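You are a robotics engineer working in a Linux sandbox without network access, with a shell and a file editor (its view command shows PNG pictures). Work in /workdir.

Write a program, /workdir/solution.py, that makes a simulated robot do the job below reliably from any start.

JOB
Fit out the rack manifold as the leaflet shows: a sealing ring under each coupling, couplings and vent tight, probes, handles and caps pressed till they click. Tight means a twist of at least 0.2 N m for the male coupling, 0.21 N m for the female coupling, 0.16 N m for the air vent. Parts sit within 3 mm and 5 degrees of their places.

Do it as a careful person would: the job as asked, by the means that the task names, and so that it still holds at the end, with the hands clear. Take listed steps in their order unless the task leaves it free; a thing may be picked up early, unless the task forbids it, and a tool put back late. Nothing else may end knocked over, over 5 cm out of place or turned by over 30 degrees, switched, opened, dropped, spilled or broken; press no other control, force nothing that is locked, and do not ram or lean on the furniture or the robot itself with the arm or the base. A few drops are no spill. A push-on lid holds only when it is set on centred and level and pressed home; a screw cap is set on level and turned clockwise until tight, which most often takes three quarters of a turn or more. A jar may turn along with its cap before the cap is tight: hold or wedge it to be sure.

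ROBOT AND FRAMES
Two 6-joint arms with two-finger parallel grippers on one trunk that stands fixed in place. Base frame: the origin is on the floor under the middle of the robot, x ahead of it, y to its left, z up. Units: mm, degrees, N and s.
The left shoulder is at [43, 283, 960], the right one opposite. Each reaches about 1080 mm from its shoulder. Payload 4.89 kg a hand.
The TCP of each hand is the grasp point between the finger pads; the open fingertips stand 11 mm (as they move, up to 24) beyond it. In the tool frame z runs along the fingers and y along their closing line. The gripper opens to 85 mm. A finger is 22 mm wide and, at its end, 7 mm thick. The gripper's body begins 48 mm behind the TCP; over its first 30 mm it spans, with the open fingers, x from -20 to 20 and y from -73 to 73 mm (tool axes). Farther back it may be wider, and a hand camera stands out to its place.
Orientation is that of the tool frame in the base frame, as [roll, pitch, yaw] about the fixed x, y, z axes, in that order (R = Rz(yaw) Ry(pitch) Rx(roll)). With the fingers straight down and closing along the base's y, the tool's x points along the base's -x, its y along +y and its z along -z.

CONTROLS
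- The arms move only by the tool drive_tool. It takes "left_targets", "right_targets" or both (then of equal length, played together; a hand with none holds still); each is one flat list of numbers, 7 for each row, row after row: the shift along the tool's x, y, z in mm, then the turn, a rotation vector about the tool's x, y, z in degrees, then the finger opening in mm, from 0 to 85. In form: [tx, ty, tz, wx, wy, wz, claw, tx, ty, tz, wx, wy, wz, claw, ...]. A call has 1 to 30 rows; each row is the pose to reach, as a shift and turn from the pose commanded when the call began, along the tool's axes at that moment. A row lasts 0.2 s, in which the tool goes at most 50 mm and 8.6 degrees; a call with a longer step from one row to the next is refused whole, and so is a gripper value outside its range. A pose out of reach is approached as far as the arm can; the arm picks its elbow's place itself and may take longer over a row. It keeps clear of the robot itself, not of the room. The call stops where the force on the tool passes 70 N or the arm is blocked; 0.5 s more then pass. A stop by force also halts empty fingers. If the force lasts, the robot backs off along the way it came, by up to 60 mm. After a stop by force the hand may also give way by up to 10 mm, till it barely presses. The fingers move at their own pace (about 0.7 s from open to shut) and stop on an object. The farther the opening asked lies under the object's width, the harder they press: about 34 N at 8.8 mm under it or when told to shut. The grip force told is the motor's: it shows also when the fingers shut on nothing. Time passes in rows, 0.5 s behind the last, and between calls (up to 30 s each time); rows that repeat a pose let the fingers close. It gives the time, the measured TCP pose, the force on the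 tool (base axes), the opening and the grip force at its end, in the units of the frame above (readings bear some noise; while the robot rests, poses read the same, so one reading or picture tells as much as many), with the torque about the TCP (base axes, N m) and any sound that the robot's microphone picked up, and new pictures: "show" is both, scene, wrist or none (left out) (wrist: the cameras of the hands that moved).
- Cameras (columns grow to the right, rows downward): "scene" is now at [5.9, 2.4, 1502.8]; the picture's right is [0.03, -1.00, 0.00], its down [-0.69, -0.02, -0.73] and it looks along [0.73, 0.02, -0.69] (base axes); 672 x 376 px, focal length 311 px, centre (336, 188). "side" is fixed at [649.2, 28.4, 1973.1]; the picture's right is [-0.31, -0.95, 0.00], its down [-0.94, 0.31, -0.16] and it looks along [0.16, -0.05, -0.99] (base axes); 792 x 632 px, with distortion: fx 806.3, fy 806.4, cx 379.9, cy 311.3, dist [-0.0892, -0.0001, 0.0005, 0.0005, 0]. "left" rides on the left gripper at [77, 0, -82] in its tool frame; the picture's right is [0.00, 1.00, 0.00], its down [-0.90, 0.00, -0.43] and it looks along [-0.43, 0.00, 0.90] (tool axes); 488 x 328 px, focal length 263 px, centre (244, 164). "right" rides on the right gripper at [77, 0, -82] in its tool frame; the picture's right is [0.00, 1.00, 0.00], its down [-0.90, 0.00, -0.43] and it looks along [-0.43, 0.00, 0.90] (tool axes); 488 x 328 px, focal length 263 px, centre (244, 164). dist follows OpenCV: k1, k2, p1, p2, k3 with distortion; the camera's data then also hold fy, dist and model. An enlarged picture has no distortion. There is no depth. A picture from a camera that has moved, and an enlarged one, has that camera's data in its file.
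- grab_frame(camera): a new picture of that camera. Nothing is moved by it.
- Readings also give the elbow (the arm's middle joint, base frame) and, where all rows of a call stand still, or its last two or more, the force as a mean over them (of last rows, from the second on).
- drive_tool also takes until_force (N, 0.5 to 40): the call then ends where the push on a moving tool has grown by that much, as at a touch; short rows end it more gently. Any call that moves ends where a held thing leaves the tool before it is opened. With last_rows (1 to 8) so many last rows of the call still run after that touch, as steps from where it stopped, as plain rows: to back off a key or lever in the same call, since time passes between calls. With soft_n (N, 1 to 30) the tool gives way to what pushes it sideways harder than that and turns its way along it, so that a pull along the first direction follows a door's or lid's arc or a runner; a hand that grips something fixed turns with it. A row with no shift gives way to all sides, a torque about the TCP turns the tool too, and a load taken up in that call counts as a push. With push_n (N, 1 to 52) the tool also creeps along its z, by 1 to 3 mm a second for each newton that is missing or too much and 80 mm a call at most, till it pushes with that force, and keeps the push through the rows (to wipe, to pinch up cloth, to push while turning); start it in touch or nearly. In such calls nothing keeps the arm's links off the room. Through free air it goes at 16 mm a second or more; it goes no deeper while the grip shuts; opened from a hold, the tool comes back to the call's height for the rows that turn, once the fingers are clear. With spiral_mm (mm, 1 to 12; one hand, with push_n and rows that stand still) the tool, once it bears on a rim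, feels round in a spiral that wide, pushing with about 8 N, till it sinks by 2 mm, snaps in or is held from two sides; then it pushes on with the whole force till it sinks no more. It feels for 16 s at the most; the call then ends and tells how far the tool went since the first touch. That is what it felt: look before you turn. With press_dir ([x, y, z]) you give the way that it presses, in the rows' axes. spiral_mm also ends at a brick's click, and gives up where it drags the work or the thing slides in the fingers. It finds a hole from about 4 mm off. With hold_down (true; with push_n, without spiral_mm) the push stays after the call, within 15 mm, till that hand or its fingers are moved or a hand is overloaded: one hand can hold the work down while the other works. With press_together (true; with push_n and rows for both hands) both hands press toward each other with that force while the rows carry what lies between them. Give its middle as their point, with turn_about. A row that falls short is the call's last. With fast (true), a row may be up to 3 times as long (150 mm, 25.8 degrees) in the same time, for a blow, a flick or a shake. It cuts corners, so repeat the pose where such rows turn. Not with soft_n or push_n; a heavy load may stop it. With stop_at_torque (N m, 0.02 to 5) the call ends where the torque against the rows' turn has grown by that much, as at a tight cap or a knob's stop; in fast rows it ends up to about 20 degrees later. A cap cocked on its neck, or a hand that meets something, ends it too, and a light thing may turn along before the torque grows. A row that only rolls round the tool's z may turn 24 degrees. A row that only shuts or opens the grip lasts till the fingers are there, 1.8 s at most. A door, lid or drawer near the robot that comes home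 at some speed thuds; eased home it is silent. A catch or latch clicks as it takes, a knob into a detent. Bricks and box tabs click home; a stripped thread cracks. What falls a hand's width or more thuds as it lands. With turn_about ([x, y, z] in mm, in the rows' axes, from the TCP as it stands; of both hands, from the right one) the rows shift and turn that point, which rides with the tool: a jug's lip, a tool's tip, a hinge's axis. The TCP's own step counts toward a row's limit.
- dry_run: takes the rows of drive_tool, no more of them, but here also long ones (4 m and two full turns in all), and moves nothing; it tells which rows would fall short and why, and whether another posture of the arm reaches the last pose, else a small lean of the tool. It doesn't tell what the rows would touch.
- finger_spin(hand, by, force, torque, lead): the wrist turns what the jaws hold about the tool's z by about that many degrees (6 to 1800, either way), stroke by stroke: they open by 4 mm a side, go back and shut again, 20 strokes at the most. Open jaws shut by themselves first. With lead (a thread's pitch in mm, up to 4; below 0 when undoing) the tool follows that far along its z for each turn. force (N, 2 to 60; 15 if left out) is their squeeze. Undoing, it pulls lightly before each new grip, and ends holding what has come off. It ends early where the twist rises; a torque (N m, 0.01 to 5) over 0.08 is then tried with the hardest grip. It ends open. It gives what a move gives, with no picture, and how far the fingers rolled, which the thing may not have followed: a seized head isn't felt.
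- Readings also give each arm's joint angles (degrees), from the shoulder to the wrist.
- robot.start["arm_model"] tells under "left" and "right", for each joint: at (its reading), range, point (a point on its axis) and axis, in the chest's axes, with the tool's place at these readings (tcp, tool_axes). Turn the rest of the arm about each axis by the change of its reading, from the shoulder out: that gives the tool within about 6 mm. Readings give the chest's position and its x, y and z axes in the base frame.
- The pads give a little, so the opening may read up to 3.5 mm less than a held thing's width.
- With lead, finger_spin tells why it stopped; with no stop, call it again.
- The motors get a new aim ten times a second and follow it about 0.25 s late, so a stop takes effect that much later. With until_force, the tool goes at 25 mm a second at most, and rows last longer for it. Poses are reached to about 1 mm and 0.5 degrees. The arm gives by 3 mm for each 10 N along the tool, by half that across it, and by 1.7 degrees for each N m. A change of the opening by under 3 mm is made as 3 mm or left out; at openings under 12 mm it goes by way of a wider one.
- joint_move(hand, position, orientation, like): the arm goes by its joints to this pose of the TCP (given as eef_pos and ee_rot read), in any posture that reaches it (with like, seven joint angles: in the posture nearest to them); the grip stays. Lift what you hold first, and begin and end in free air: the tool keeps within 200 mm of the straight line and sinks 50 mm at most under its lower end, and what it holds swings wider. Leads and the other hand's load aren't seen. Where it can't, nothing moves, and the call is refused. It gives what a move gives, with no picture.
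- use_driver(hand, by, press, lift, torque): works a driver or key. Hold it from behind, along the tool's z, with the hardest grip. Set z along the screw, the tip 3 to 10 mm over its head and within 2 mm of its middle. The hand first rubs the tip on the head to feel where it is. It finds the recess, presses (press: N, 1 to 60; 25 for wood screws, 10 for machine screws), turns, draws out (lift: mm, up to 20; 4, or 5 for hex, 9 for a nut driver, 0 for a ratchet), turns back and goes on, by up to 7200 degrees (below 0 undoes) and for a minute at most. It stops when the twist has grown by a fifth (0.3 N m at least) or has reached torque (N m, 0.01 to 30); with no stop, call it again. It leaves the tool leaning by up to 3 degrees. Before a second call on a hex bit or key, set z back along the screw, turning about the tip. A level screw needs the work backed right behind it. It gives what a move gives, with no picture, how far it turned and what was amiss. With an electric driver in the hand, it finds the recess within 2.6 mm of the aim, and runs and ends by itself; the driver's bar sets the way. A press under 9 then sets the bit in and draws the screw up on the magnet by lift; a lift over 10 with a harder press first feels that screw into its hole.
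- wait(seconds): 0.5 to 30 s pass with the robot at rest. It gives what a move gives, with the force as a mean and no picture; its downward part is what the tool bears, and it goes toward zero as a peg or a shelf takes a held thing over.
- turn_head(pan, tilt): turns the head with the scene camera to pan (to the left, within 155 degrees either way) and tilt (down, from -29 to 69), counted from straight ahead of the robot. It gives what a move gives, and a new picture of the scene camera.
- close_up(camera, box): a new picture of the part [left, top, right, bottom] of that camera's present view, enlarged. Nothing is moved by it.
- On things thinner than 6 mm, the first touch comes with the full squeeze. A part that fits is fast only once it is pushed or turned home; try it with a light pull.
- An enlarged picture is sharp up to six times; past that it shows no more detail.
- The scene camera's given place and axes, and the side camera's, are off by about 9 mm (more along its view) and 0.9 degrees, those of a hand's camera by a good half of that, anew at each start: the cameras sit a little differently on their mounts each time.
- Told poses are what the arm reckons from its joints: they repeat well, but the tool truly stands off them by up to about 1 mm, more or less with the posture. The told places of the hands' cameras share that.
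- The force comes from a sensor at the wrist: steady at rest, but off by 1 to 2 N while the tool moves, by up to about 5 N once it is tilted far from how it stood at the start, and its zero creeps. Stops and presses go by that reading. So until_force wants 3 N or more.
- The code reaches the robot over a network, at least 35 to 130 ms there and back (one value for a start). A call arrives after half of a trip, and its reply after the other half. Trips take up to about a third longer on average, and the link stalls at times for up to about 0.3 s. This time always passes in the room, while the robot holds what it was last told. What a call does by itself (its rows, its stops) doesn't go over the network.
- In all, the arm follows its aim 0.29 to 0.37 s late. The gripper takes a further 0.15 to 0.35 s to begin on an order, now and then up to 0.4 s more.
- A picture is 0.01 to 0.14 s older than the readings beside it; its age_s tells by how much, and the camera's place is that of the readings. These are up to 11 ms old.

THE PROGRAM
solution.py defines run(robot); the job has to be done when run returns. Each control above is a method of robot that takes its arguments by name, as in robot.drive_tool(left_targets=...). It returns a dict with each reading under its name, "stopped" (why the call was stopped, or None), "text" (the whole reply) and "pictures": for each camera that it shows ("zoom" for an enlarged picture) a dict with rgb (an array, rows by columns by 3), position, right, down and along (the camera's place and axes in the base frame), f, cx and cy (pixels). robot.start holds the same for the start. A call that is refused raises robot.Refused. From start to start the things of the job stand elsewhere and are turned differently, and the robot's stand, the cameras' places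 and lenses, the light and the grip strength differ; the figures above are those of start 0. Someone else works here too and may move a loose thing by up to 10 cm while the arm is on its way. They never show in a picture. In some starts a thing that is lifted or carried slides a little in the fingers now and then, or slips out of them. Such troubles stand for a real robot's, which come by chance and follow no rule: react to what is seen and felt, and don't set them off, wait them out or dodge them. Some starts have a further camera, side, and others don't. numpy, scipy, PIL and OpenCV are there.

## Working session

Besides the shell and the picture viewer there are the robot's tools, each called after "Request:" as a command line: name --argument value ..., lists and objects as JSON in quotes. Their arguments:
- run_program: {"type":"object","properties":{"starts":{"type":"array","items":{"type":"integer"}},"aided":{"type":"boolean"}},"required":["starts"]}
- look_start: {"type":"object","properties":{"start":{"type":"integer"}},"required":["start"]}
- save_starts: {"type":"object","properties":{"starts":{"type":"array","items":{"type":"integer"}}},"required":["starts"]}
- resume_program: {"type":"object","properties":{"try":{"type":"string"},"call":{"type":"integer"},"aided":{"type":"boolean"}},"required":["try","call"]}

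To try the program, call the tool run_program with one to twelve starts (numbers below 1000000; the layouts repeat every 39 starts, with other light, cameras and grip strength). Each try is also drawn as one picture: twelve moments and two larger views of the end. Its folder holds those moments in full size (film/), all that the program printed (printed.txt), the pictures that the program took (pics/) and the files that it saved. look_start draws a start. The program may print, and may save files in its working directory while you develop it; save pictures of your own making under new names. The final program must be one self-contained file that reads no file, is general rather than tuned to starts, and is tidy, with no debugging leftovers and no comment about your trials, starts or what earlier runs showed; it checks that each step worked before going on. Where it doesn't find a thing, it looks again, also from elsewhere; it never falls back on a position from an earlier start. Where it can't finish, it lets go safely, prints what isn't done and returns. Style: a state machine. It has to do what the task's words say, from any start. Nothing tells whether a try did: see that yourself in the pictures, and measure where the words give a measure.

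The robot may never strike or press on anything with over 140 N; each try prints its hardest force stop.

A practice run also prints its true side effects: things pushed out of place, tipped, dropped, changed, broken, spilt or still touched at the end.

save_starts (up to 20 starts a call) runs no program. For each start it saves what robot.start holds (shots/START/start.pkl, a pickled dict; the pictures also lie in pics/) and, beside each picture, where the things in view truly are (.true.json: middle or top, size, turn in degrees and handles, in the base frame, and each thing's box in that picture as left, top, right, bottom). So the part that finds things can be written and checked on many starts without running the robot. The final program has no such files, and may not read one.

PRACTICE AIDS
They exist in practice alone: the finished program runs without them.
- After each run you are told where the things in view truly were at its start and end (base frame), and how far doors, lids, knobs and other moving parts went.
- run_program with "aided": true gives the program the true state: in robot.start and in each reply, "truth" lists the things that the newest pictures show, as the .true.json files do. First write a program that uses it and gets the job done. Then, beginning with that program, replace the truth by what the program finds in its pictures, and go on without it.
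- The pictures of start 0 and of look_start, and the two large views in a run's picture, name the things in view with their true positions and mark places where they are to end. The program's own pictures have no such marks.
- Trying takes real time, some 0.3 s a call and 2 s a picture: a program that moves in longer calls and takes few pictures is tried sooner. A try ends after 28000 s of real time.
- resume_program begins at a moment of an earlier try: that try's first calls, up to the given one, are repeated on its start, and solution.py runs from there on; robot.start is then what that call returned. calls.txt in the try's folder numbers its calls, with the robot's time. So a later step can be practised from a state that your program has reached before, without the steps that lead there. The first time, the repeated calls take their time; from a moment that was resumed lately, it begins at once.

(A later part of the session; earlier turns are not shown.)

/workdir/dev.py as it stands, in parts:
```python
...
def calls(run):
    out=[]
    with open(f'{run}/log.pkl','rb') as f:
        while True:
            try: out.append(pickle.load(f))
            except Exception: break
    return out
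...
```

```bash
cd /workdir && cat build.py exp/full.py exp/devtools.py dev.py hv.py ed.py | head -300; ls runs runs/019_start0 runs/019_start0/states | head -80; nproc; free -g
```

```text
"""build.py                -> final solution.py (debug lines stripped)
   build.py dev [RUN N] [STOP-expr] -> state machine with logging; RUN N resumes from runs/RUN/states/N.pkl
   build.py exp/x.py       -> experiment.   Always writes lib.py (sources) for offline use."""
import glob, sys, re
src=''.join(open(f).read() for f in sorted(glob.glob('/workdir/src/*.py')))
open('/workdir/lib.py','w').write(src)
a=sys.argv[1:]
if not a:
    src=''.join(l for l in src.splitlines(True) if not l.strip().startswith('if DEBUG')).replace('DEBUG = False\n\n\n','')
    assert 'DEBUG' not in src
else:
    src+='\n\n'+open('/workdir/exp/devtools.py').read()+'\n\n'+open('/workdir/exp/full.py').read()
    if a[0]=='dev':
        a=a[1:]
        if len(a)>=2: src+=f"RESUME='/workdir/runs/{a[0]}/states/{a[1]}.pkl'\n"; a=a[2:]
        if a: src+=f"STOP=lambda m,state: {a[0]}\n"
    else: src+='\n\n'+open(a[0]).read()
open('/workdir/solution.py','w').write(src.rstrip()+'\n')
def keep(tag,view,part,before,T,arm):
    _pickle.dump((tag,_LOG[1]._n,{k:v for k,v in pack(view).items() if k!='rgb'},part.kind.name,part.colour,before,T,arm.pose),_KEEP); _KEEP.flush()
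def stock(m):
    for p in m.world.loose(): log('   ',p.name, None if p.pose is None else (p.middle.round(1), p.pose[:3,2], round(float(p.quality),2)))
_last=[None]
def trace(m,state):
    if state is State.TAKE_STOCK and _last[0] is state: return
    _last[0]=state
    log(state.name,m.arm.name,m.job if state in (State.LOCATE,State.CHECK) else '','t=%.0f'%m.link.readings['clock'],'real=%.0f'%(_time.time()-_LOG[1]._t))
    if state in (State.CHOOSE_JOB,State.SURVEY,State.RECOVER):
        d=snapshot(m.world,m.arms,_LOG[1]._n); P=m.world.parts
        d['jobs']=[dict(part=j.part and P.index(j.part),done=j.done,setbacks=j.setbacks,moves=j.moves,searches=j.searches) for j in m.jobs]
        d['m']=dict(state=state.name,arm=m.arms.index(m.arm),job=m.job and m.jobs.index(m.job),part=m.part and P.index(m.part),surveyed=m.surveyed,widths=[a.grip_width for a in m.arms],hold=m.pick and m.part.kind.holds.index(m.pick.hold) if m.pick and m.pick.hold in m.part.kind.holds else None)
        _os.makedirs('states',exist_ok=True); _pickle.dump(d,open(f'states/{d["n"]}.pkl','wb'))
    if STOP and STOP(m,state): raise SystemExit
def resume(m,d):
    restore(d,m.world,m.arms); P=m.world.parts; e=d['m']
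    for j,v in zip(m.jobs,d['jobs']): j.__dict__.update(v); j.part=None if v['part'] is None else P[v['part']]; j.setbacks=j.moves=j.searches=0
    m.arm=m.arms[e['arm']]; m.job=None if e['job'] is None else m.jobs[e['job']]; m.part=None if e['part'] is None else P[e['part']]
    m.uncalibrated=[]; m.surveyed=e['surveyed']
    for a,w in zip(m.arms,e['widths']): a.grip_width=w
    if e['hold'] is not None: m.pick=Pick(m.part.kind.holds[e['hold']],None,0,None,0)
    return State[e['state']]
STOP=None; RESUME=None
def run(robot):
    global _KEEP
    d=_pickle.load(open(RESUME,'rb')) if RESUME else None
    robot=Rec(robot,d['n'] if d else 0); _LOG[:]=open('debug.txt','w'),robot; _KEEP=open('keep.pkl','wb')
    m=Assembly(robot)
    if d:
        first=resume(m,d); real=m.spot_manifold
        def once(): m.spot_manifold=real; return first
        m.spot_manifold=once
    import contextlib,io
    try:
        with contextlib.redirect_stdout(io.StringIO()): m.run()
    except SystemExit: pass
    print('left:',[str(j) for j in m.jobs if not j.done][:3],'setbacks',m.setbacks)
import pickle as _pickle, time as _time, os as _os
np.set_printoptions(precision=2, suppress=True, linewidth=170)
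DEBUG=True
_LOG=[None,None]
def log(*a):
    if _LOG[0] is None: return print(*a)
    print('%4d'%_LOG[1]._n,*a,file=_LOG[0],flush=True)
class Rec:
    """Records every call (without the pixels) in log.pkl."""
    def __init__(self, robot, n0=0):
        self._r = robot; self.start = dict(robot.start); self.Refused = robot.Refused; self._n = n0
        if 'arm_model' not in self.start or len(self.start.get('pictures',{}))<3:
            self.start['arm_model']=_pickle.load(open('/workdir/shots/0/start.pkl','rb'))['arm_model']
            self.start['pictures']={c:robot.grab_frame(camera=c)['pictures'][c] for c in ('scene','left','right')}
            self.start.update({k:v for k,v in robot.wait(seconds=0.5).items() if k!='pictures'}); self._n+=4
        self._f = open('log.pkl', 'wb'); self._dump('start', {}, self.start); self._t = _time.time()
    def _dump(self, name, kw, r):
        r = dict(r); r['real']=_time.time()
        if 'pictures' in r: r['pictures'] = {c: {k: v for k, v in p.items() if k != 'rgb'} for c, p in r['pictures'].items()}
        _pickle.dump((self._n, name, kw, r), self._f); self._f.flush()
    def __getattr__(self, name):
        fn = getattr(self._r, name)
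        def call(**kw):
            r = fn(**kw); self._n += 1; self._dump(name, kw, r); return r
        return call
def setup(robot, state=None):
    d=_pickle.load(open(state,'rb')) if state else None
    robot=Rec(robot, d['n'] if d else 0); _LOG[:]=open('debug.txt','w'),robot; link=Link(robot); W=World(); arms=Arm(link,'left',W), Arm(link,'right',W)
    if d: restore(d,W,arms)
    return (robot, link, W, *arms)
def restore(d,W,arms=()):
    W.level,W.table=d['level'],d['table']; W.manifold.pose=d['manifold']
    shapes={'ring':RING_TRAY,'socket':SOCKET_TRAY,'carton':CARTON,'leaflet':LEAFLET}
    W.fixtures=[Thing(n,shapes[s],T) for n,s,T in d['fixtures']]
    for p,v in zip(W.parts,d['parts']): p.__dict__.update(v)
    for a in arms:
        a.camera.mount,a.camera.balance,load,a.aim,a.claw=d[a.name]
        if load is not None: a.load=Thing(W.parts[load[0]].name,W.parts[load[0]].shape,load[1])
def snapshot(W,arms,n=0):
    names={id(RING_TRAY):'ring',id(SOCKET_TRAY):'socket',id(CARTON):'carton',id(LEAFLET):'leaflet'}
    d=dict(n=n,level=W.level,table=W.table,manifold=W.manifold.pose,fixtures=[(f.name,names[id(f.shape)],f.pose) for f in W.fixtures],
           parts=[{k:v for k,v in p.__dict__.items() if k not in('kind','shape')} for p in W.parts])
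    for a in arms: d[a.name]=(a.camera.mount,a.camera.balance,a.load and ([p.shape for p in W.parts].index(a.load.shape),a.load.pose),a.aim,a.claw)
    return d
def checkpoint(robot,W,arms,tag=''):
    _pickle.dump(snapshot(W,arms,robot._n),open(f'state{robot._n}.pkl','wb')); print('CHECKPOINT',robot._n,tag,'t',arms[0].link.readings['clock'],'real',round(_time.time()-robot._t))
def say(tag,r,arm):
    print(tag,'| n',arm.link.robot._n,'t',r.get('clock'),'stop',r.get('stopped'),'pos',arm.pose[:3,3],'F',arm.force,'tq',arm.reading('wrist_torque'),'open',arm.opening,'grip',arm.reading('finger_force'),
          {k:v for k,v in r.items() if not k.startswith(('left','right','chest','head','clock','stopped','text','pictures','truth'))})
def truth(r,name): return [(t['name'],t['centre'],t['yaw'],t['tilt']) for t in r.get('truth',[]) if name in t['name']]
def pack(v): return dict(rgb=v.rgb,told=v.told,mount=v.mount,f=v.f,centre=v.centre,size=v.size,balance=v.balance,gripper=[(t.name,t.pose,[(p.paint,p.corners,p.is_round) for p in t.shape.pieces]) for t in v.gripper])
"""offline helpers"""
import pickle, glob, json, os
from PIL import Image
from lib import *
from tile import tile
np.set_printoptions(precision=2,suppress=True,linewidth=170)
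def calls(run):
    out=[]
    with open(f'{run}/log.pkl','rb') as f:
        while True:
            try: out.append(pickle.load(f))
            except Exception: break
    return out
def tool_pose(st,h): return pose(st[h+'_eef_pos'],Rotation.from_euler('xyz',st[h+'_ee_rot'],degrees=True).as_matrix())
def shots(run):
    """list of (call no, camera, picture dict with rgb, state, file)"""
    files=[f for f in sorted(glob.glob(f'{run}/pics/*.png'),key=lambda f:int(os.path.basename(f).split('_')[0])) if not os.path.basename(f).startswith('000')]
    out=[]; st={}
    for n,name,kw,r in calls(run):
        st=dict(st); st.update({k:v for k,v in r.items() if k!='pictures'})
        if name=='start': continue
        for c,p in r.get('pictures',{}).items():
            f=next(f for f in files if f.endswith(f'_{c}.png')); files.remove(f)
            p=dict(p); p['rgb']=np.array(Image.open(f).convert('RGB'))
            out.append((n,kw.get('camera',c),p,st,f))
    return out
def rect(view,origin,ex,ey,xr,yr,s,grid=10,gain=1.0):
    """picture on the plane origin + a*ex + b*ey; a to the right, b up"""
    a=np.arange(xr[0],xr[1],1/s); b=np.arange(yr[1],yr[0],-1/s)
    P=np.asarray(origin)+a[None,:,None]*np.asarray(ex)+b[:,None,None]*np.asarray(ey)
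    im=sample(view.rgb,view.project(P)); im=(255*(im/255.)**(1/gain)).astype('u1')
    if grid:
        o=im.copy()
        for v in range(int(np.ceil(xr[0]/grid))*grid,int(xr[1]),grid):
            x=int(round((v-xr[0])*s)); cv2.line(o,(x,0),(x,im.shape[0]),(255,255,0) if v else (255,0,255),1)
        for v in range(int(np.ceil(yr[0]/grid))*grid,int(yr[1]),grid):
            y=int(round((yr[1]-v)*s)); cv2.line(o,(0,y),(im.shape[1],y),(255,255,0) if v else (255,0,255),1)
        im=cv2.addWeighted(im,0.75,o,0.25,0)
        st=grid*(2 if grid*s<32 else 1)
        for v in range(int(np.ceil(xr[0]/st))*st,int(xr[1]),st): cv2.putText(im,str(v),(int((v-xr[0])*s)-8,10),0,0.33,(255,255,0),1)
        for v in range(int(np.ceil(yr[0]/st))*st,int(yr[1]),st): cv2.putText(im,str(v),(0,int((yr[1]-v)*s)+3),0,0.33,(255,255,0),1)
    return im
def save(ims,name,cols=None):
    cols=cols or len(ims); h=max(i.shape[0] for i in ims); w=max(i.shape[1] for i in ims)
    W=np.zeros((h*((len(ims)+cols-1)//cols),w*cols,3),'u1')
    for k,i in enumerate(ims): W[k//cols*h:k//cols*h+i.shape[0],k%cols*w:k%cols*w+i.shape[1]]=i
    Image.fromarray(W).save(f'/workdir/pics/{name}.png')
MOUNT0={'right':twist([-5.98,.16,-7.89,.04,-.24,-.33]),'left':twist([-1.2,.3,-11.5,-.72,-.05,-.13])}
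def views0(run): return [View(s[2],MOUNT0.get(s[1])) for s in shots(run)]
def ld(f,mount=None):
    p=json.load(open(f+'.json')); p['rgb']=np.array(Image.open(f+'.png').convert('RGB')); return View(p,mount)
def tri(*obs):
    A=np.zeros((3,3)); b=np.zeros(3)
    for v,p in obs:
        d=v.rays(np.array(p,float)); Q=np.eye(3)-np.outer(d,d); A+=Q; b+=Q@v.eye
    x=np.linalg.solve(A,b); return x,max(norm(np.cross(v.rays(np.array(p,float)),x-v.eye)) for v,p in obs).round(1)
def overlay(view,things,zoom=1):
    im=cv2.resize(view.rgb,None,fx=zoom,fy=zoom,interpolation=cv2.INTER_LINEAR)
    for shape,T in things:
        for b in draw(shape,T,view,0.7)[1]:
            for p in b.pixels: cv2.circle(im,tuple(int(round((t+.5)*zoom-.5)) for t in p),0,(255,255,0) if b.paint!='steel' else (0,255,255),-1)
    return im
def unpack(d):
    v=View.__new__(View); v.__dict__.update(d); v.gripper=[Thing(n,Shape(*[Piece(*p) for p in ps]),T) for n,T,ps in d['gripper']]; return v
"""hv.py RUN n n n...: pictures at these call numbers, with the in-hand model (yellow=fit) if kept"""
from dev import *
import sys
run='runs/'+sys.argv[1]; ns=[int(a) for a in sys.argv[2:]]
K={}
with open(run+'/keep.pkl','rb') as f:
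    while True:
        try: k=pickle.load(f); K[k[1]]=k
        except Exception: break
C=calls(run); fs=sorted([f for f in glob.glob(run+'/pics/*.png') if not os.path.basename(f).startswith('000')],key=lambda f:int(os.path.basename(f).split('_')[0]))
pic={}; i=0
for n,name,kw,r in C:
    if name=='start': continue
    for c in r.get('pictures',{}):
        while i<len(fs) and not fs[i].endswith(f'_{c}.png'): i+=1
        if i<len(fs): pic[n]=fs[i]; i+=1
ims=[]
for n in ns:
    m=max(k for k in pic if k<=n); im=np.array(Image.open(pic[m]).convert('RGB'))
    if m in K:
        tag,_,d,kind,col,before,T,A=K[m]; v=unpack(dict(d,rgb=im)); p=next(p for p in make_parts() if p.kind.name==kind)
        im=overlay(v,[(p.shape,before)])
    im=cv2.resize(im,(488,328)); cv2.putText(im,str(m),(4,18),0,0.6,(255,255,0),2); ims.append(im)
save(ims,'m1',min(len(ims),4))
def sub(f,a,b,n=1):
    f='/workdir/src/'+f if '/' not in f else f
    s=open(f).read(); assert a in s,(f,a); assert n==0 or s.count(a)==1,(f,a,s.count(a)); open(f,'w').write(s.replace(a,b))
def between(f,a,b,new):
    f='/workdir/src/'+f if '/' not in f else f
    s=open(f).read(); i=s.index(a); j=s.index(b,i+1) if b else len(s); open(f,'w').write(s[:i]+new+s[j:])
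runs:
003_start0
004_start0
005_start0
006_start0
007_start0
008_start0
009_start0
010_start0
011_start0
011_start21
011_start5
012_start0
012_start15
013_start0
014_start0
015_start0
016_start0
017_start0
018_start6
018_start8
019_start0
019_start15
019_start6
019_start8

runs/019_start0:
calls.txt
debug.txt
film
film.png
keep.pkl
log.pkl
pics
printed.txt
solution.py
states

runs/019_start0/states:
1010.pkl
1019.pkl
1074.pkl
1094.pkl
1095.pkl
1097.pkl
1172.pkl
1194.pkl
1203.pkl
1258.pkl
1278.pkl
1287.pkl
1335.pkl
1358.pkl
1367.pkl
1422.pkl
1445.pkl
1454.pkl
1511.pkl
1560.pkl
1570.pkl
1618.pkl
1705.pkl
1771.pkl
1873.pkl
1933.pkl
1935.pkl
1983.pkl
2005.pkl
2027.pkl
2071.pkl
208.pkl
2096.pkl
2143.pkl
2169.pkl
2216.pkl
2262.pkl
2306.pkl
2330.pkl
2376.pkl
245.pkl
2
               total        used        free      shared  buff/cache   available
Mem:               3           0           3           0           0           3
Swap:              0           0           0
```

```bash
cd /workdir && wc -l runs/019_start*/debug.txt && grep -h "top \|pressed\|spin\|lowered\|press \|heard\|spiral" runs/019_start0/debug.txt | cut -c1-190 | head -120
```

```text
  1040 runs/019_start0/debug.txt
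   355 runs/019_start15/debug.txt
  1308 runs/019_start6/debug.txt
   971 runs/019_start8/debug.txt
  3674 total
 513   lowered red male coupling on the return bar left 7.0 of 8.5 [-0.35  0.04] F [-1.1 -0.5  1.6]
 514   spiral stopped in row 2 (left hand): it sank and bears again, or is held from two sides; the commanded pose is now the measured one
 514   lowered red male coupling on the return bar left 3.9 of 8.5 [-1.25 -0.66] F [-1.9  0.7  2.5]
 515   spin None 950.0 6 dz -2.6 open 34.4
 516   spin the twist at the wrist rose to the torque asked for 132.0 3 dz 0.2 open 34.4
 521   top red male coupling on the return bar proud 0.3
 601   lowered blue male coupling on the supply bar left 9.0 of 8.5 [-0.13  0.24] F [0.1 0.  1.4]
 602   spiral stopped in row 2 (right hand): it sank and bears again, or is held from two sides; the commanded pose is now the measured one
 602   lowered blue male coupling on the supply bar left 3.5 of 8.5 [-0.73 -0.46] F [0.8 0.7 2.1]
 603   spin the twist at the wrist rose to the torque asked for 1071.0 8 dz -4.2 open 34.4
 611   top blue male coupling on the supply bar proud 0.5
 664   lowered red female coupling on the return bar left 6.3 of 8.5 [-0.39  0.22] F [-2.2 -1.3  0.3]
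 665   spiral stopped in row 2 (left hand): it sank and bears again, or is held from two sides; the commanded pose is now the measured one
 665   lowered red female coupling on the return bar left 6.2 of 8.5 [-0.39  0.22] F [-2.  -0.9  1.4]
 666   spiral stopped in row 2 (left hand): it sank and bears again, or is held from two sides; the commanded pose is now the measured one
 666   lowered red female coupling on the return bar left 6.2 of 8.5 [-0.59  0.22] F [ 0.4 -1.6  1.6]
 697   lowered red female coupling on the return bar left 7.4 of 8.5 [-0.2  -0.01] F [-1.1 -0.2  1.2]
 698   spiral None
 698   lowered red female coupling on the return bar left 4.8 of 8.5 [-2.1   0.89] F [-1.7  2.9  4.4]
 699   spin None 880.0 6 dz -4.8 open 42.9
 700   spin the twist at the wrist rose to the torque asked for 181.0 4 dz -1.0 open 43.7
 708   top red female coupling on the return bar proud 0.5
 767   lowered blue female coupling on the supply bar left 9.7 of 8.5 [-0.1  -0.14] F [1.5 0.6 1.8]
 768   spiral stopped in row 2 (right hand): it sank and bears again, or is held from two sides; the commanded pose is now the measured one
 768   lowered blue female coupling on the supply bar left 5.2 of 8.5 [-0.6  -1.14] F [0.9 0.1 1.8]
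 769   spin None 1000.0 7 dz -2.9 open 43.7
 770   spin the twist at the wrist rose to the torque asked for 79.0 3 dz 0.9 open 44.8
 775   top blue female coupling on the supply bar proud 0.4
 876   lowered brass air vent on the return bar left 4.3 of 10.0 [ 0.08 -0.36] F [1.1 0.5 1.5]
 877   spin the twist at the wrist rose to the torque asked for 1054.0 8 dz -2.4 open 47.7
 883   top brass air vent on the return bar proud 0.7
 940   lowered white probe on the return bar left 19.0 of 19.8 [-0.09 -0.98] F [0.4 0.3 1.7]
 941   spiral stopped in row 2 (right hand): it sank and bears again, or is held from two sides; the commanded pose is now the measured one
 941   lowered white probe on the return bar left 6.9 of 19.8 [-1.79 -0.58] F [0.3 0.3 3.3]
 947   top white probe on the return bar proud 6.1
 948   press 15 5.2 [ 1.4  0.3 14.3]
 949   heard snap
 949   press 25 -0.3 [-0.8 -0.3 22.9]
 955   pressed white probe on the return bar proud -0.2
1537   lowered white probe on the supply bar left 18.2 of 19.8 [-0.02 -0.3 ] F [0.3 1.3 2.7]
1538   spiral stopped in row 2 (right hand): it sank and bears again, or is held from two sides; the commanded pose is now the measured one
1538   lowered white probe on the supply bar left 5.2 of 19.8 [-1.42 -0.7 ] F [0.5 2.  2.9]
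1547   top white probe on the supply bar proud 6.0
1548   press 15 5.2 [ 1.5 -0.7 14.7]
1549   heard snap
1549   press 25 -0.6 [ 1.4 -3.  24. ]
1555   pressed white probe on the supply bar proud 0.1
2052   lowered red handle on the return bar left 2.1 of 11.8 [-0.28  0.1 ] F [-0.4  0.4  2.6]
2058   top red handle on the return bar proud 1.0
2059   press 15 0.8 [-3.7  1.7 14.2]
2060   heard snap
2060   press 25 -0.1 [-7.   2.5 25.1]
2066   pressed red handle on the return bar proud 0.1
2120   lowered blue handle on the supply bar left 11.3 of 11.8 [ 0.17 -0.41] F [-0.2 -0.1  1.8]
2121   spiral stopped in row 2 (left hand): it sank and bears again, or is held from two sides; the commanded pose is now the measured one
2121   lowered blue handle on the supply bar left 2.2 of 11.8 [-0.53 -0.81] F [-0.8  0.7  1.4]
2130   top blue handle on the supply bar proud 1.2
2131   press 15 1.0 [-3.6  2.2 14.7]
2132   heard snap
2132   press 25 -0.2 [-6.1  2.5 25.4]
2138   pressed blue handle on the supply bar proud -0.2
2195   lowered red small cap on the return bar left 1.3 of 15.4 [-0.18 -0.03] F [-0.8  0.6  2.5]
2203   top red small cap on the return bar proud 1.1
2204   press 15 0.7 [-3.4  2.1 14.3]
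2205   heard snap
2205   press 25 -0.6 [-6.   2.3 25.7]
2211   pressed red small cap on the return bar proud -0.0
2241   lowered blue small cap on the supply bar left 15.4 of 15.4 [0.15 0.23] F [1.3 1.3 1.7]
2242   spiral stopped in row 2 (right hand): it sank and bears again, or is held from two sides; the commanded pose is now the measured one
2242   lowered blue small cap on the supply bar left 1.1 of 15.4 [-0.25 -1.27] F [1.5 0.8 3.9]
2249   top blue small cap on the supply bar proud 0.9
2250   press 15 0.4 [-0.1 -0.1 13.9]
2251   heard snap
2251   press 25 -0.5 [-2.5 -1.4 24.9]
2257   pressed blue small cap on the supply bar proud 0.1
2285   lowered red large cap on the return bar left 10.1 of 11.5 [ 0.15 -0.54] F [1.  0.9 1.4]
2286   spiral stopped in row 2 (right hand): it sank and bears again, or is held from two sides; the commanded pose is now the measured one
2286   lowered red large cap on the return bar left 2.6 of 11.5 [-0.05 -0.84] F [1.2 0.7 2.3]
2292   top red large cap on the return bar proud 2.3
2293   press 15 1.9 [-1.2 -0.4 13.9]
2294   press 25 1.3 [-3.4 -1.2 24. ]
2295   heard snap
2295   press 35 0.5 [-4.6 -1.4 34.7]
2301   pressed red large cap on the return bar proud 1.0
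2354   lowered blue large cap on the supply bar left 10.0 of 11.5 [-0.09 -0.24] F [1.8 1.  2. ]
2355   spiral stopped in row 2 (right hand): it sank and bears again, or is held from two sides; the commanded pose is now the measured one
2355   lowered blue large cap on the supply bar left 2.2 of 11.5 [-0.09 -0.54] F [1.4 1.5 2.7]
2363   top blue large cap on the supply bar proud 2.2
2364   press 15 1.7 [-1.9 -0.4 16.3]
2365   heard snap
2365   press 25 0.5 [-4.4 -1.2 26.3]
2371   pressed blue large cap on the supply bar proud 0.9
```

```bash
cd /workdir && python3 build.py dev && grep SETBACK runs/019_start*/debug.txt | cut -c10-170; cat > t10.py <<'E'
from dev import *
import sys
C=calls('runs/019_start6')
for n,name,kw,r in C:
    if n in (223,224,225,226,2329,2330):
        print(n,name,len(kw.get('right_targets',kw.get('left_targets',[])))//7, r['text'][:600].replace('\n',' | '))
E
python3 t10.py
```

```text
start0/debug.txt: 316 SETBACK FIT orange large ring on the supply bar | the fingers did not close on the orange large ring
start0/debug.txt: 409 SETBACK FIT red male coupling on the return bar | the red male coupling has slid in the fingers
start0/debug.txt: 434 SETBACK FIT red male coupling on the return bar | the left arm was stopped: stopped in row 5 (left hand): the held thing left the tool; the
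start0/debug.txt: 667 SETBACK FIT red female coupling on the return bar | the red female coupling on the return bar does not go in
start0/debug.txt: 794 SETBACK MOVE_PART brass air vent on the return bar | the right arm was stopped: stopped in row 2 (right hand): the held thing left the tool
start0/debug.txt: 846 SETBACK FIT brass air vent on the return bar | the brass air vent has slid in the fingers
start0/debug.txt: 960 SETBACK CHECK white probe on the return bar | the white probe on the return bar does not sit in its place
start0/debug.txt:1010 SETBACK FIT white probe on the return bar | the place for the white probe on the return bar is not where it was
start0/debug.txt:1094 SETBACK FIT white probe on the return bar | the place for the white probe on the return bar is not where it was
start0/debug.txt:1095 SETBACK RECOVER white probe on the return bar | the right arm was stopped: stopped in row 17 (right hand): the held thing left the tool; th
start0/debug.txt:1194 SETBACK FIT white probe on the return bar | the place for the white probe on the return bar is not where it was
start0/debug.txt:1278 SETBACK FIT white probe on the return bar | the place for the white probe on the return bar is not where it was
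start0/debug.txt:1358 SETBACK FIT white probe on the return bar | the place for the white probe on the return bar is not where it was
start0/debug.txt:1445 SETBACK FIT white probe on the return bar | the place for the white probe on the return bar is not where it was
start0/debug.txt:1560 SETBACK CHECK white probe on the supply bar | the white probe on the supply bar does not sit in its place
start0/debug.txt:1933 SETBACK SEARCH white probe on the supply bar | the white probe is nowhere to be seen
start15/debug.txt: 280 SETBACK FIT orange large ring on the return bar | the fingers did not close on the orange large ring
start15/debug.txt: 534 SETBACK CHECK red female coupling on the return bar | the red female coupling on the return bar does not sit in its place
start15/debug.txt: 553 SETBACK PLAN red female coupling on the return bar | there is no way to get at what is needed for the red female coupling on the return ba
start15/debug.txt: 565 SETBACK FIT red female coupling on the return bar | the right arm was stopped: it fell short of its goal
start15/debug.txt: 567 SETBACK RECOVER red female coupling on the return bar | the right arm was stopped: it fell short of its goal
start15/debug.txt: 568 SETBACK RECOVER red female coupling on the return bar | the right arm was stopped: stopped in row 2 (right hand): the force on the tool pa
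start15/debug.txt: 569 SETBACK RECOVER red female coupling on the return bar | the right arm was stopped: it fell short of its goal
start15/debug.txt: 570 SETBACK RECOVER red female coupling on the return bar | the right arm was stopped: stopped in row 2 (right hand): the force on the tool pa
start15/debug.txt: 571 SETBACK RECOVER red female coupling on the return bar | the right arm was stopped: it fell short of its goal
start15/debug.txt: 572 SETBACK RECOVER red female coupling on the return bar | the right arm was stopped: stopped in row 2 (right hand): the force on the tool pa
start15/debug.txt: 573 SETBACK RECOVER red female coupling on the return bar | the right arm was stopped: it fell short of its goal
start15/debug.txt: 578 SETBACK RECOVER red female coupling on the return bar | something is in the way of the red female coupling
start15/debug.txt: 579 SETBACK RECOVER red female coupling on the return bar | the right arm was stopped: it fell short of its goal
start15/debug.txt: 584 SETBACK RECOVER red female coupling on the return bar | something is in the way of the red female coupling
start15/debug.txt: 585 SETBACK RECOVER red female coupling on the return bar | the right arm was stopped: it fell short of its goal
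start15/debug.txt: 586 SETBACK RECOVER red female coupling on the return bar | the right arm was stopped: stopped in row 2 (right hand): the force on the tool pa
start15/debug.txt: 587 SETBACK RECOVER red female coupling on the return bar | the right arm was stopped: it fell short of its goal
start15/debug.txt: 592 SETBACK RECOVER red female coupling on the return bar | something is in the way of the red female coupling
start15/debug.txt: 593 SETBACK RECOVER red female coupling on the return bar | the right arm was stopped: it fell short of its goal
start15/debug.txt: 594 SETBACK RECOVER red female coupling on the return bar | the right arm was stopped: stopped in row 2 (right hand): the force on the tool pa
start15/debug.txt: 595 SETBACK RECOVER red female coupling on the return bar | the right arm was stopped: it fell short of its goal
start15/debug.txt: 596 SETBACK RECOVER red female coupling on the return bar | the right arm was stopped: stopped in row 2 (right hand): the force on the tool pa
start15/debug.txt: 597 SETBACK RECOVER red female coupling on the return bar | the right arm was stopped: it fell short of its goal
start15/debug.txt: 598 SETBACK RECOVER red female coupling on the return bar | the right arm was stopped: stopped in row 2 (right hand): the force on the tool pa
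start15/debug.txt: 599 SETBACK RECOVER red female coupling on the return bar | the right arm was stopped: it fell short of its goal
start15/debug.txt: 600 SETBACK RECOVER red female coupling on the return bar | the right arm was stopped: stopped in row 2 (right hand): the force on the tool pa
start15/debug.txt: 601 SETBACK RECOVER red female coupling on the return bar | the right arm was stopped: it fell short of its goal
start15/debug.txt: 602 SETBACK RECOVER red female coupling on the return bar | the right arm was stopped: stopped in row 2 (right hand): the force on the tool pa
start15/debug.txt: 603 SETBACK RECOVER red female coupling on the return bar | the right arm was stopped: it fell short of its goal
start15/debug.txt: 604 SETBACK RECOVER red female coupling on the return bar | the right arm was stopped: stopped in row 2 (right hand): the force on the tool pa
start15/debug.txt: 605 SETBACK RECOVER red female coupling on the return bar | the right arm was stopped: it fell short of its goal
start15/debug.txt: 606 SETBACK RECOVER red female coupling on the return bar | the right arm was stopped: stopped in row 2 (right hand): the force on the tool pa
start15/debug.txt: 607 SETBACK RECOVER red female coupling on the return bar | the right arm was stopped: it fell short of its goal
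start15/debug.txt: 608 SETBACK RECOVER red female coupling on the return bar | the right arm was stopped: stopped in row 2 (right hand): the force on the tool pa
start15/debug.txt: 609 SETBACK RECOVER red female coupling on the return bar | the right arm was stopped: it fell short of its goal
start15/debug.txt: 610 SETBACK RECOVER red female coupling on the return bar | the right arm was stopped: stopped in row 2 (right hand): the force on the tool pa
start15/debug.txt: 611 SETBACK RECOVER red female coupling on the return bar | the right arm was stopped: it fell short of its goal
start15/debug.txt: 612 SETBACK RECOVER red female coupling on the return bar | the right arm was stopped: stopped in row 2 (right hand): the force on the tool pa
start15/debug.txt: 613 SETBACK RECOVER red female coupling on the return bar | the right arm was stopped: it fell short of its goal
start15/debug.txt: 614 SETBACK RECOVER red female coupling on the return bar | the right arm was stopped: stopped in row 2 (right hand): the force on the tool pa
start15/debug.txt: 615 SETBACK RECOVER red female coupling on the return bar | the right arm was stopped: it fell short of its goal
start15/debug.txt: 616 SETBACK RECOVER red female coupling on the return bar | the right arm was stopped: stopped in row 2 (right hand): the force on the tool pa
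start15/debug.txt: 617 SETBACK RECOVER red female coupling on the return bar | the right arm was stopped: it fell short of its goal
start15/debug.txt: 618 SETBACK RECOVER red female coupling on the return bar | the right arm was stopped: stopped in row 2 (right hand): the force on the tool pa
start15/debug.txt: 619 SETBACK RECOVER red female coupling on the return bar | the right arm was stopped: it fell short of its goal
start6/debug.txt: 224 SETBACK BRING_NEARER green small ring on the return bar | the right arm was stopped: it fell short of its goal
start6/debug.txt: 225 SETBACK LOCATE green small ring on the return bar | the right arm was stopped: it fell short of its goal
start6/debug.txt: 255 SETBACK PLAN green small ring on the return bar | there is no way to get at what is needed for the green small ring on the return bar
start6/debug.txt: 328 SETBACK PLAN green small ring on the return bar | there is no way to get at what is needed for the green small ring on the return bar
start6/debug.txt: 358 SETBACK PLAN green small ring on the return bar | there is no way to get at what is needed for the green small ring on the return bar
start6/debug.txt: 388 SETBACK PLAN green small ring on the return bar | there is no way to get at what is needed for the green small ring on the return bar
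start6/debug.txt: 448 SETBACK FIT green small ring on the return bar | the fingers did not close on the green small ring
start6/debug.txt: 478 SETBACK PLAN green small ring on the return bar | there is no way to get at what is needed for the green small ring on the return bar
start6/debug.txt: 508 SETBACK PLAN green small ring on the supply bar | there is no way to get at what is needed for the green small ring on the supply bar
start6/debug.txt: 538 SETBACK PLAN green small ring on the supply bar | there is no way to get at what is needed for the green small ring on the supply bar
start6/debug.txt: 568 SETBACK PLAN green small ring on the supply bar | there is no way to get at what is needed for the green small ring on the supply bar
start6/debug.txt: 642 SETBACK PLAN green small ring on the supply bar | there is no way to get at what is needed for the green small ring on the supply bar
start6/debug.txt: 672 SETBACK PLAN green small ring on the supply bar | there is no way to get at what is needed for the green small ring on the supply bar
start6/debug.txt: 702 SETBACK PLAN green small ring on the supply bar | there is no way to get at what is needed for the green small ring on the supply bar
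start6/debug.txt: 775 SETBACK PLAN green small ring on the supply bar | there is no way to get at what is needed for the green small ring on the supply bar
start6/debug.txt: 806 SETBACK PLAN green small ring on the supply bar | there is no way to get at what is needed for the green small ring on the supply bar
start6/debug.txt: 825 SETBACK FIT orange large ring on the return bar | the fingers did not close on the orange large ring
start6/debug.txt: 854 SETBACK PLAN orange large ring on the return bar | there is no way to get at what is needed for the orange large ring on the return bar
start6/debug.txt: 883 SETBACK PLAN orange large ring on the return bar | there is no way to get at what is needed for the orange large ring on the return bar
start6/debug.txt: 955 SETBACK PLAN orange large ring on the return bar | there is no way to get at what is needed for the orange large ring on the return bar
start6/debug.txt: 984 SETBACK PLAN orange large ring on the return bar | there is no way to get at what is needed for the orange large ring on the return bar
start6/debug.txt:1013 SETBACK PLAN orange large ring on the return bar | there is no way to get at what is needed for the orange large ring on the return bar
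start6/debug.txt:1085 SETBACK PLAN orange large ring on the return bar | there is no way to get at what is needed for the orange large ring on the return bar
start6/debug.txt:1114 SETBACK PLAN orange large ring on the return bar | there is no way to get at what is needed for the orange large ring on the return bar
start6/debug.txt:1143 SETBACK PLAN orange large ring on the supply bar | there is no way to get at what is needed for the orange large ring on the supply bar
start6/debug.txt:1172 SETBACK PLAN orange large ring on the supply bar | there is no way to get at what is needed for the orange large ring on the supply bar
start6/debug.txt:1201 SETBACK PLAN orange large ring on the supply bar | there is no way to get at what is needed for the orange large ring on the supply bar
start6/debug.txt:1273 SETBACK PLAN orange large ring on the supply bar | there is no way to get at what is needed for the orange large ring on the supply bar
start6/debug.txt:1302 SETBACK PLAN orange large ring on the supply bar | there is no way to get at what is needed for the orange large ring on the supply bar
start6/debug.txt:1331 SETBACK PLAN orange large ring on the supply bar | there is no way to get at what is needed for the orange large ring on the supply bar
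start6/debug.txt:1403 SETBACK PLAN orange large ring on the supply bar | there is no way to get at what is needed for the orange large ring on the supply bar
start6/debug.txt:1432 SETBACK PLAN orange large ring on the supply bar | there is no way to get at what is needed for the orange large ring on the supply bar
start6/debug.txt:1477 SETBACK FIT brass air vent on the return bar | the left arm was stopped: stopped in row 2 (left hand): the held thing left the tool; the co
start6/debug.txt:1566 SETBACK CHECK white probe on the return bar | the white probe on the return bar does not sit in its place
start6/debug.txt:1589 SETBACK FIT white probe on the return bar | the place for the white probe on the return bar is not where it was
start6/debug.txt:1679 SETBACK FIT white probe on the return bar | the place for the white probe on the return bar is not where it was
start6/debug.txt:1777 SETBACK FIT white probe on the return bar | the place for the white probe on the return bar is not where it was
start6/debug.txt:1869 SETBACK FIT white probe on the return bar | the place for the white probe on the return bar is not where it was
start6/debug.txt:1956 SETBACK FIT white probe on the return bar | the place for the white probe on the return bar is not where it was
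start6/debug.txt:2043 SETBACK FIT white probe on the return bar | the place for the white probe on the return bar is not where it was
start6/debug.txt:2142 SETBACK FIT white probe on the return bar | the place for the white probe on the return bar is not where it was
start6/debug.txt:2330 SETBACK PRESS red handle on the return bar | the left arm was stopped: it fell short of its goal
start8/debug.txt: 223 SETBACK FIT green small ring on the return bar | the fingers did not close on the green small ring
start8/debug.txt: 243 SETBACK PLAN green small ring on the return bar | there is no way to get at what is needed for the green small ring on the return bar
start8/debug.txt: 261 SETBACK PLAN green small ring on the return bar | there is no way to get at what is needed for the green small ring on the return bar
start8/debug.txt: 324 SETBACK PLAN green small ring on the return bar | there is no way to get at what is needed for the green small ring on the return bar
start8/debug.txt: 343 SETBACK PLAN green small ring on the return bar | there is no way to get at what is needed for the green small ring on the return bar
start8/debug.txt: 362 SETBACK PLAN green small ring on the return bar | there is no way to get at what is needed for the green small ring on the return bar
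start8/debug.txt: 445 SETBACK PLAN green small ring on the return bar | there is no way to get at what is needed for the green small ring on the return bar
start8/debug.txt: 463 SETBACK PLAN green small ring on the return bar | there is no way to get at what is needed for the green small ring on the return bar
start8/debug.txt: 478 SETBACK FIT green small ring on the supply bar | the fingers did not close on the green small ring
start8/debug.txt: 492 SETBACK FIT green small ring on the supply bar | the fingers did not close on the green small ring
start8/debug.txt: 510 SETBACK FIT green small ring on the supply bar | the fingers did not close on the green small ring
start8/debug.txt: 611 SETBACK PLAN orange large ring on the return bar | there is no way to get at what is needed for the orange large ring on the return bar
start8/debug.txt: 636 SETBACK PLAN orange large ring on the return bar | there is no way to get at what is needed for the orange large ring on the return bar
start8/debug.txt: 660 SETBACK PLAN orange large ring on the return bar | there is no way to get at what is needed for the orange large ring on the return bar
start8/debug.txt: 731 SETBACK PLAN orange large ring on the return bar | there is no way to get at what is needed for the orange large ring on the return bar
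start8/debug.txt: 756 SETBACK PLAN orange large ring on the return bar | there is no way to get at what is needed for the orange large ring on the return bar
start8/debug.txt: 781 SETBACK PLAN orange large ring on the return bar | there is no way to get at what is needed for the orange large ring on the return bar
start8/debug.txt: 851 SETBACK PLAN orange large ring on the return bar | there is no way to get at what is needed for the orange large ring on the return bar
start8/debug.txt: 876 SETBACK PLAN orange large ring on the return bar | there is no way to get at what is needed for the orange large ring on the return bar
start8/debug.txt: 896 SETBACK FIT orange large ring on the supply bar | the fingers did not close on the orange large ring
start8/debug.txt: 932 SETBACK MOVE_PART orange large ring on the supply bar | the white probe has slipped
start8/debug.txt: 993 SETBACK PLAN orange large ring on the supply bar | there is no way to get at what is needed for the orange large ring on the supply bar
start8/debug.txt:1054 SETBACK PLAN orange large ring on the supply bar | there is no way to get at what is needed for the orange large ring on the supply bar
start8/debug.txt:1072 SETBACK PLAN orange large ring on the supply bar | there is no way to get at what is needed for the orange large ring on the supply bar
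start8/debug.txt:1090 SETBACK PLAN orange large ring on the supply bar | there is no way to get at what is needed for the orange large ring on the supply bar
start8/debug.txt:1152 SETBACK PLAN orange large ring on the supply bar | there is no way to get at what is needed for the orange large ring on the supply bar
start8/debug.txt:1168 SETBACK PLAN orange large ring on the supply bar | there is no way to get at what is needed for the orange large ring on the supply bar
start8/debug.txt:1212 SETBACK FIT blue male coupling on the supply bar | the blue male coupling has slid in the fingers
start8/debug.txt:1241 SETBACK FIT blue male coupling on the supply bar | the blue male coupling has slid in the fingers
start8/debug.txt:1648 SETBACK LOCATE blue small cap on the supply bar | the left arm was stopped: it fell short of its goal
start8/debug.txt:1668 SETBACK FIT blue small cap on the supply bar | the blue small cap has slid in the fingers
223 drive_tool 2 clock: 266.0 | left_eef_pos: [400.2, 599.8, 1009.1] | left_ee_rot: [-180.0, -0.1, -180.0] | left_ft_force: [1.0, -0.1, 0.1] | left_mean force: [0.95, -0.15, 0.06] | left_wrist_torque: [0.02, 0.13, 0.01] | left_opening: 84.8 | left_finger_force: 0.0 | left_joint angles: [-48.2, -15.4, 0.0, 123.0, 107.5, 90.0, -48.2] | left_elbow: [-9.9, 330.9, 1370.0] | right_eef_pos: [564.5, 89.4, 787.1] | right_ee_rot: [179.9, 0.6, 157.3] | right_ft_force: [0.3, 0.2, 0.2] | right_mean force: [0.5, 0.3, 0.25] | right_wrist_torque: [0.0, 0.04, -0.03] | right_opening: 54.5 | right_finger_force: 0.1 | right_joint angles: [34.7, 43.5, 0.0, 84.2, 1
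224 drive_tool 3 clock: 267.3 | left_eef_pos: [400.3, 599.8, 1009.1] | left_ee_rot: [-180.0, -0.1, -180.0] | left_ft_force: [1.1, -0.2, 0.1] | left_wrist_torque: [0.04, 0.13, 0.01] | left_opening: 84.8 | left_finger_force: 0.0 | left_joint angles: [-48.2, -15.4, 0.0, 123.0, 107.5, 90.0, -48.2] | left_elbow: [-9.9, 330.9, 1370.0] | right_eef_pos: [559.7, 91.5, 851.8] | right_ee_rot: [-179.9, 0.2, 157.8] | right_ft_force: [0.3, 0.4, -0.1] | right_wrist_torque: [-0.05, 0.03, -0.04] | right_opening: 54.5 | right_finger_force: 0.0 | right_joint angles: [34.9, 38.5, 0.0, 82.0, 120.5, 90.2, 57.1] | right_elbow: [272.8, -263.0, 1292.9] | right joints 
225 drive_tool 25 clock: 273.1 | left_eef_pos: [400.3, 599.7, 1009.1] | left_ee_rot: [-180.0, -0.1, -180.0] | left_ft_force: [0.9, -0.4, -0.2] | left_wrist_torque: [0.05, 0.12, 0.0] | left_opening: 84.8 | left_finger_force: 0.1 | left_joint angles: [-48.2, -15.4, 0.0, 123.0, 107.5, 90.0, -48.2] | left_elbow: [-9.9, 330.9, 1370.0] | right_eef_pos: [404.7, -601.5, 1007.5] | right_ee_rot: [179.7, 0.2, -179.8] | right_ft_force: [0.3, 0.9, 0.1] | right_wrist_torque: [-0.12, 0.04, -0.01] | right_opening: 85.1 | right_finger_force: 0.1 | right_joint angles: [-48.1, -14.6, 0.0, 122.7, 108.0, 89.7, -48.3] | right_elbow: [-6.0, -335.2, 1371.0] | right jo
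226 drive_tool 17 clock: 277.3 | left_eef_pos: [772.0, 281.1, 897.1] | left_ee_rot: [177.2, -17.7, 90.5] | left_ft_force: [0.0, 0.6, -0.8] | left_wrist_torque: [-0.03, 0.0, -0.01] | left_opening: 84.8 | left_finger_force: 0.1 | left_joint angles: [6.3, 38.6, 0.0, 76.5, 115.8, 107.9, -83.7] | left_elbow: [323.0, 384.2, 1292.0] | right_eef_pos: [404.8, -601.6, 1007.5] | right_ee_rot: [179.8, 0.2, -179.8] | right_ft_force: [0.4, 0.6, 0.5] | right_wrist_torque: [-0.08, 0.08, -0.03] | right_opening: 85.1 | right_finger_force: 0.0 | right_joint angles: [-48.1, -14.6, 0.0, 122.7, 108.0, 89.7, -48.3] | right_elbow: [-6.0, -335.9, 1371.0] | left joints 
2329 drive_tool 6 clock: 2520.5 | left_eef_pos: [643.8, 146.3, 843.3] | left_ee_rot: [179.9, -0.2, 150.1] | left_ft_force: [-4.9, 1.6, 16.3] | left_mean force: [-4.65, 1.38, 13.51] | left_wrist_torque: [0.02, -0.06, 0.04] | left_opening: 0.0 | left_finger_force: 23.0 | left_joint angles: [13.1, 31.2, 0.0, 96.2, 127.3, 90.1, -16.7] | left_elbow: [273.1, 363.0, 1323.1] | right_eef_pos: [400.4, -599.9, 1009.7] | right_ee_rot: [179.9, 0.1, -179.9] | right_ft_force: [-0.4, 1.0, -0.4] | right_mean force: [-0.43, 1.1, -0.29] | right_wrist_torque: [-0.15, -0.03, -0.06] | right_opening: 85.1 | right_finger_force: 0.1 | right_joint angles: [-48.2, -15.4,
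2330 drive_tool 1 clock: 2521.4 | left_eef_pos: [643.5, 146.2, 843.4] | left_ee_rot: [179.9, -0.1, 150.1] | left_ft_force: [-0.3, 0.5, 2.9] | left_wrist_torque: [-0.06, -0.21, 0.05] | left_opening: 0.0 | left_finger_force: 23.0 | left_joint angles: [13.2, 31.1, 0.0, 96.3, 127.4, 90.1, -16.7] | left_elbow: [272.0, 363.0, 1324.0] | right_eef_pos: [400.7, -599.9, 1009.6] | right_ee_rot: [179.9, 0.1, -179.9] | right_ft_force: [-0.4, 1.1, -0.4] | right_wrist_torque: [-0.16, -0.02, -0.06] | right_opening: 85.1 | right_finger_force: 0.0 | right_joint angles: [-48.2, -15.4, 0.0, 122.9, 107.6, 89.9, -48.3] | right_elbow: [-10.0, -331.1, 1370.1] | left j
```

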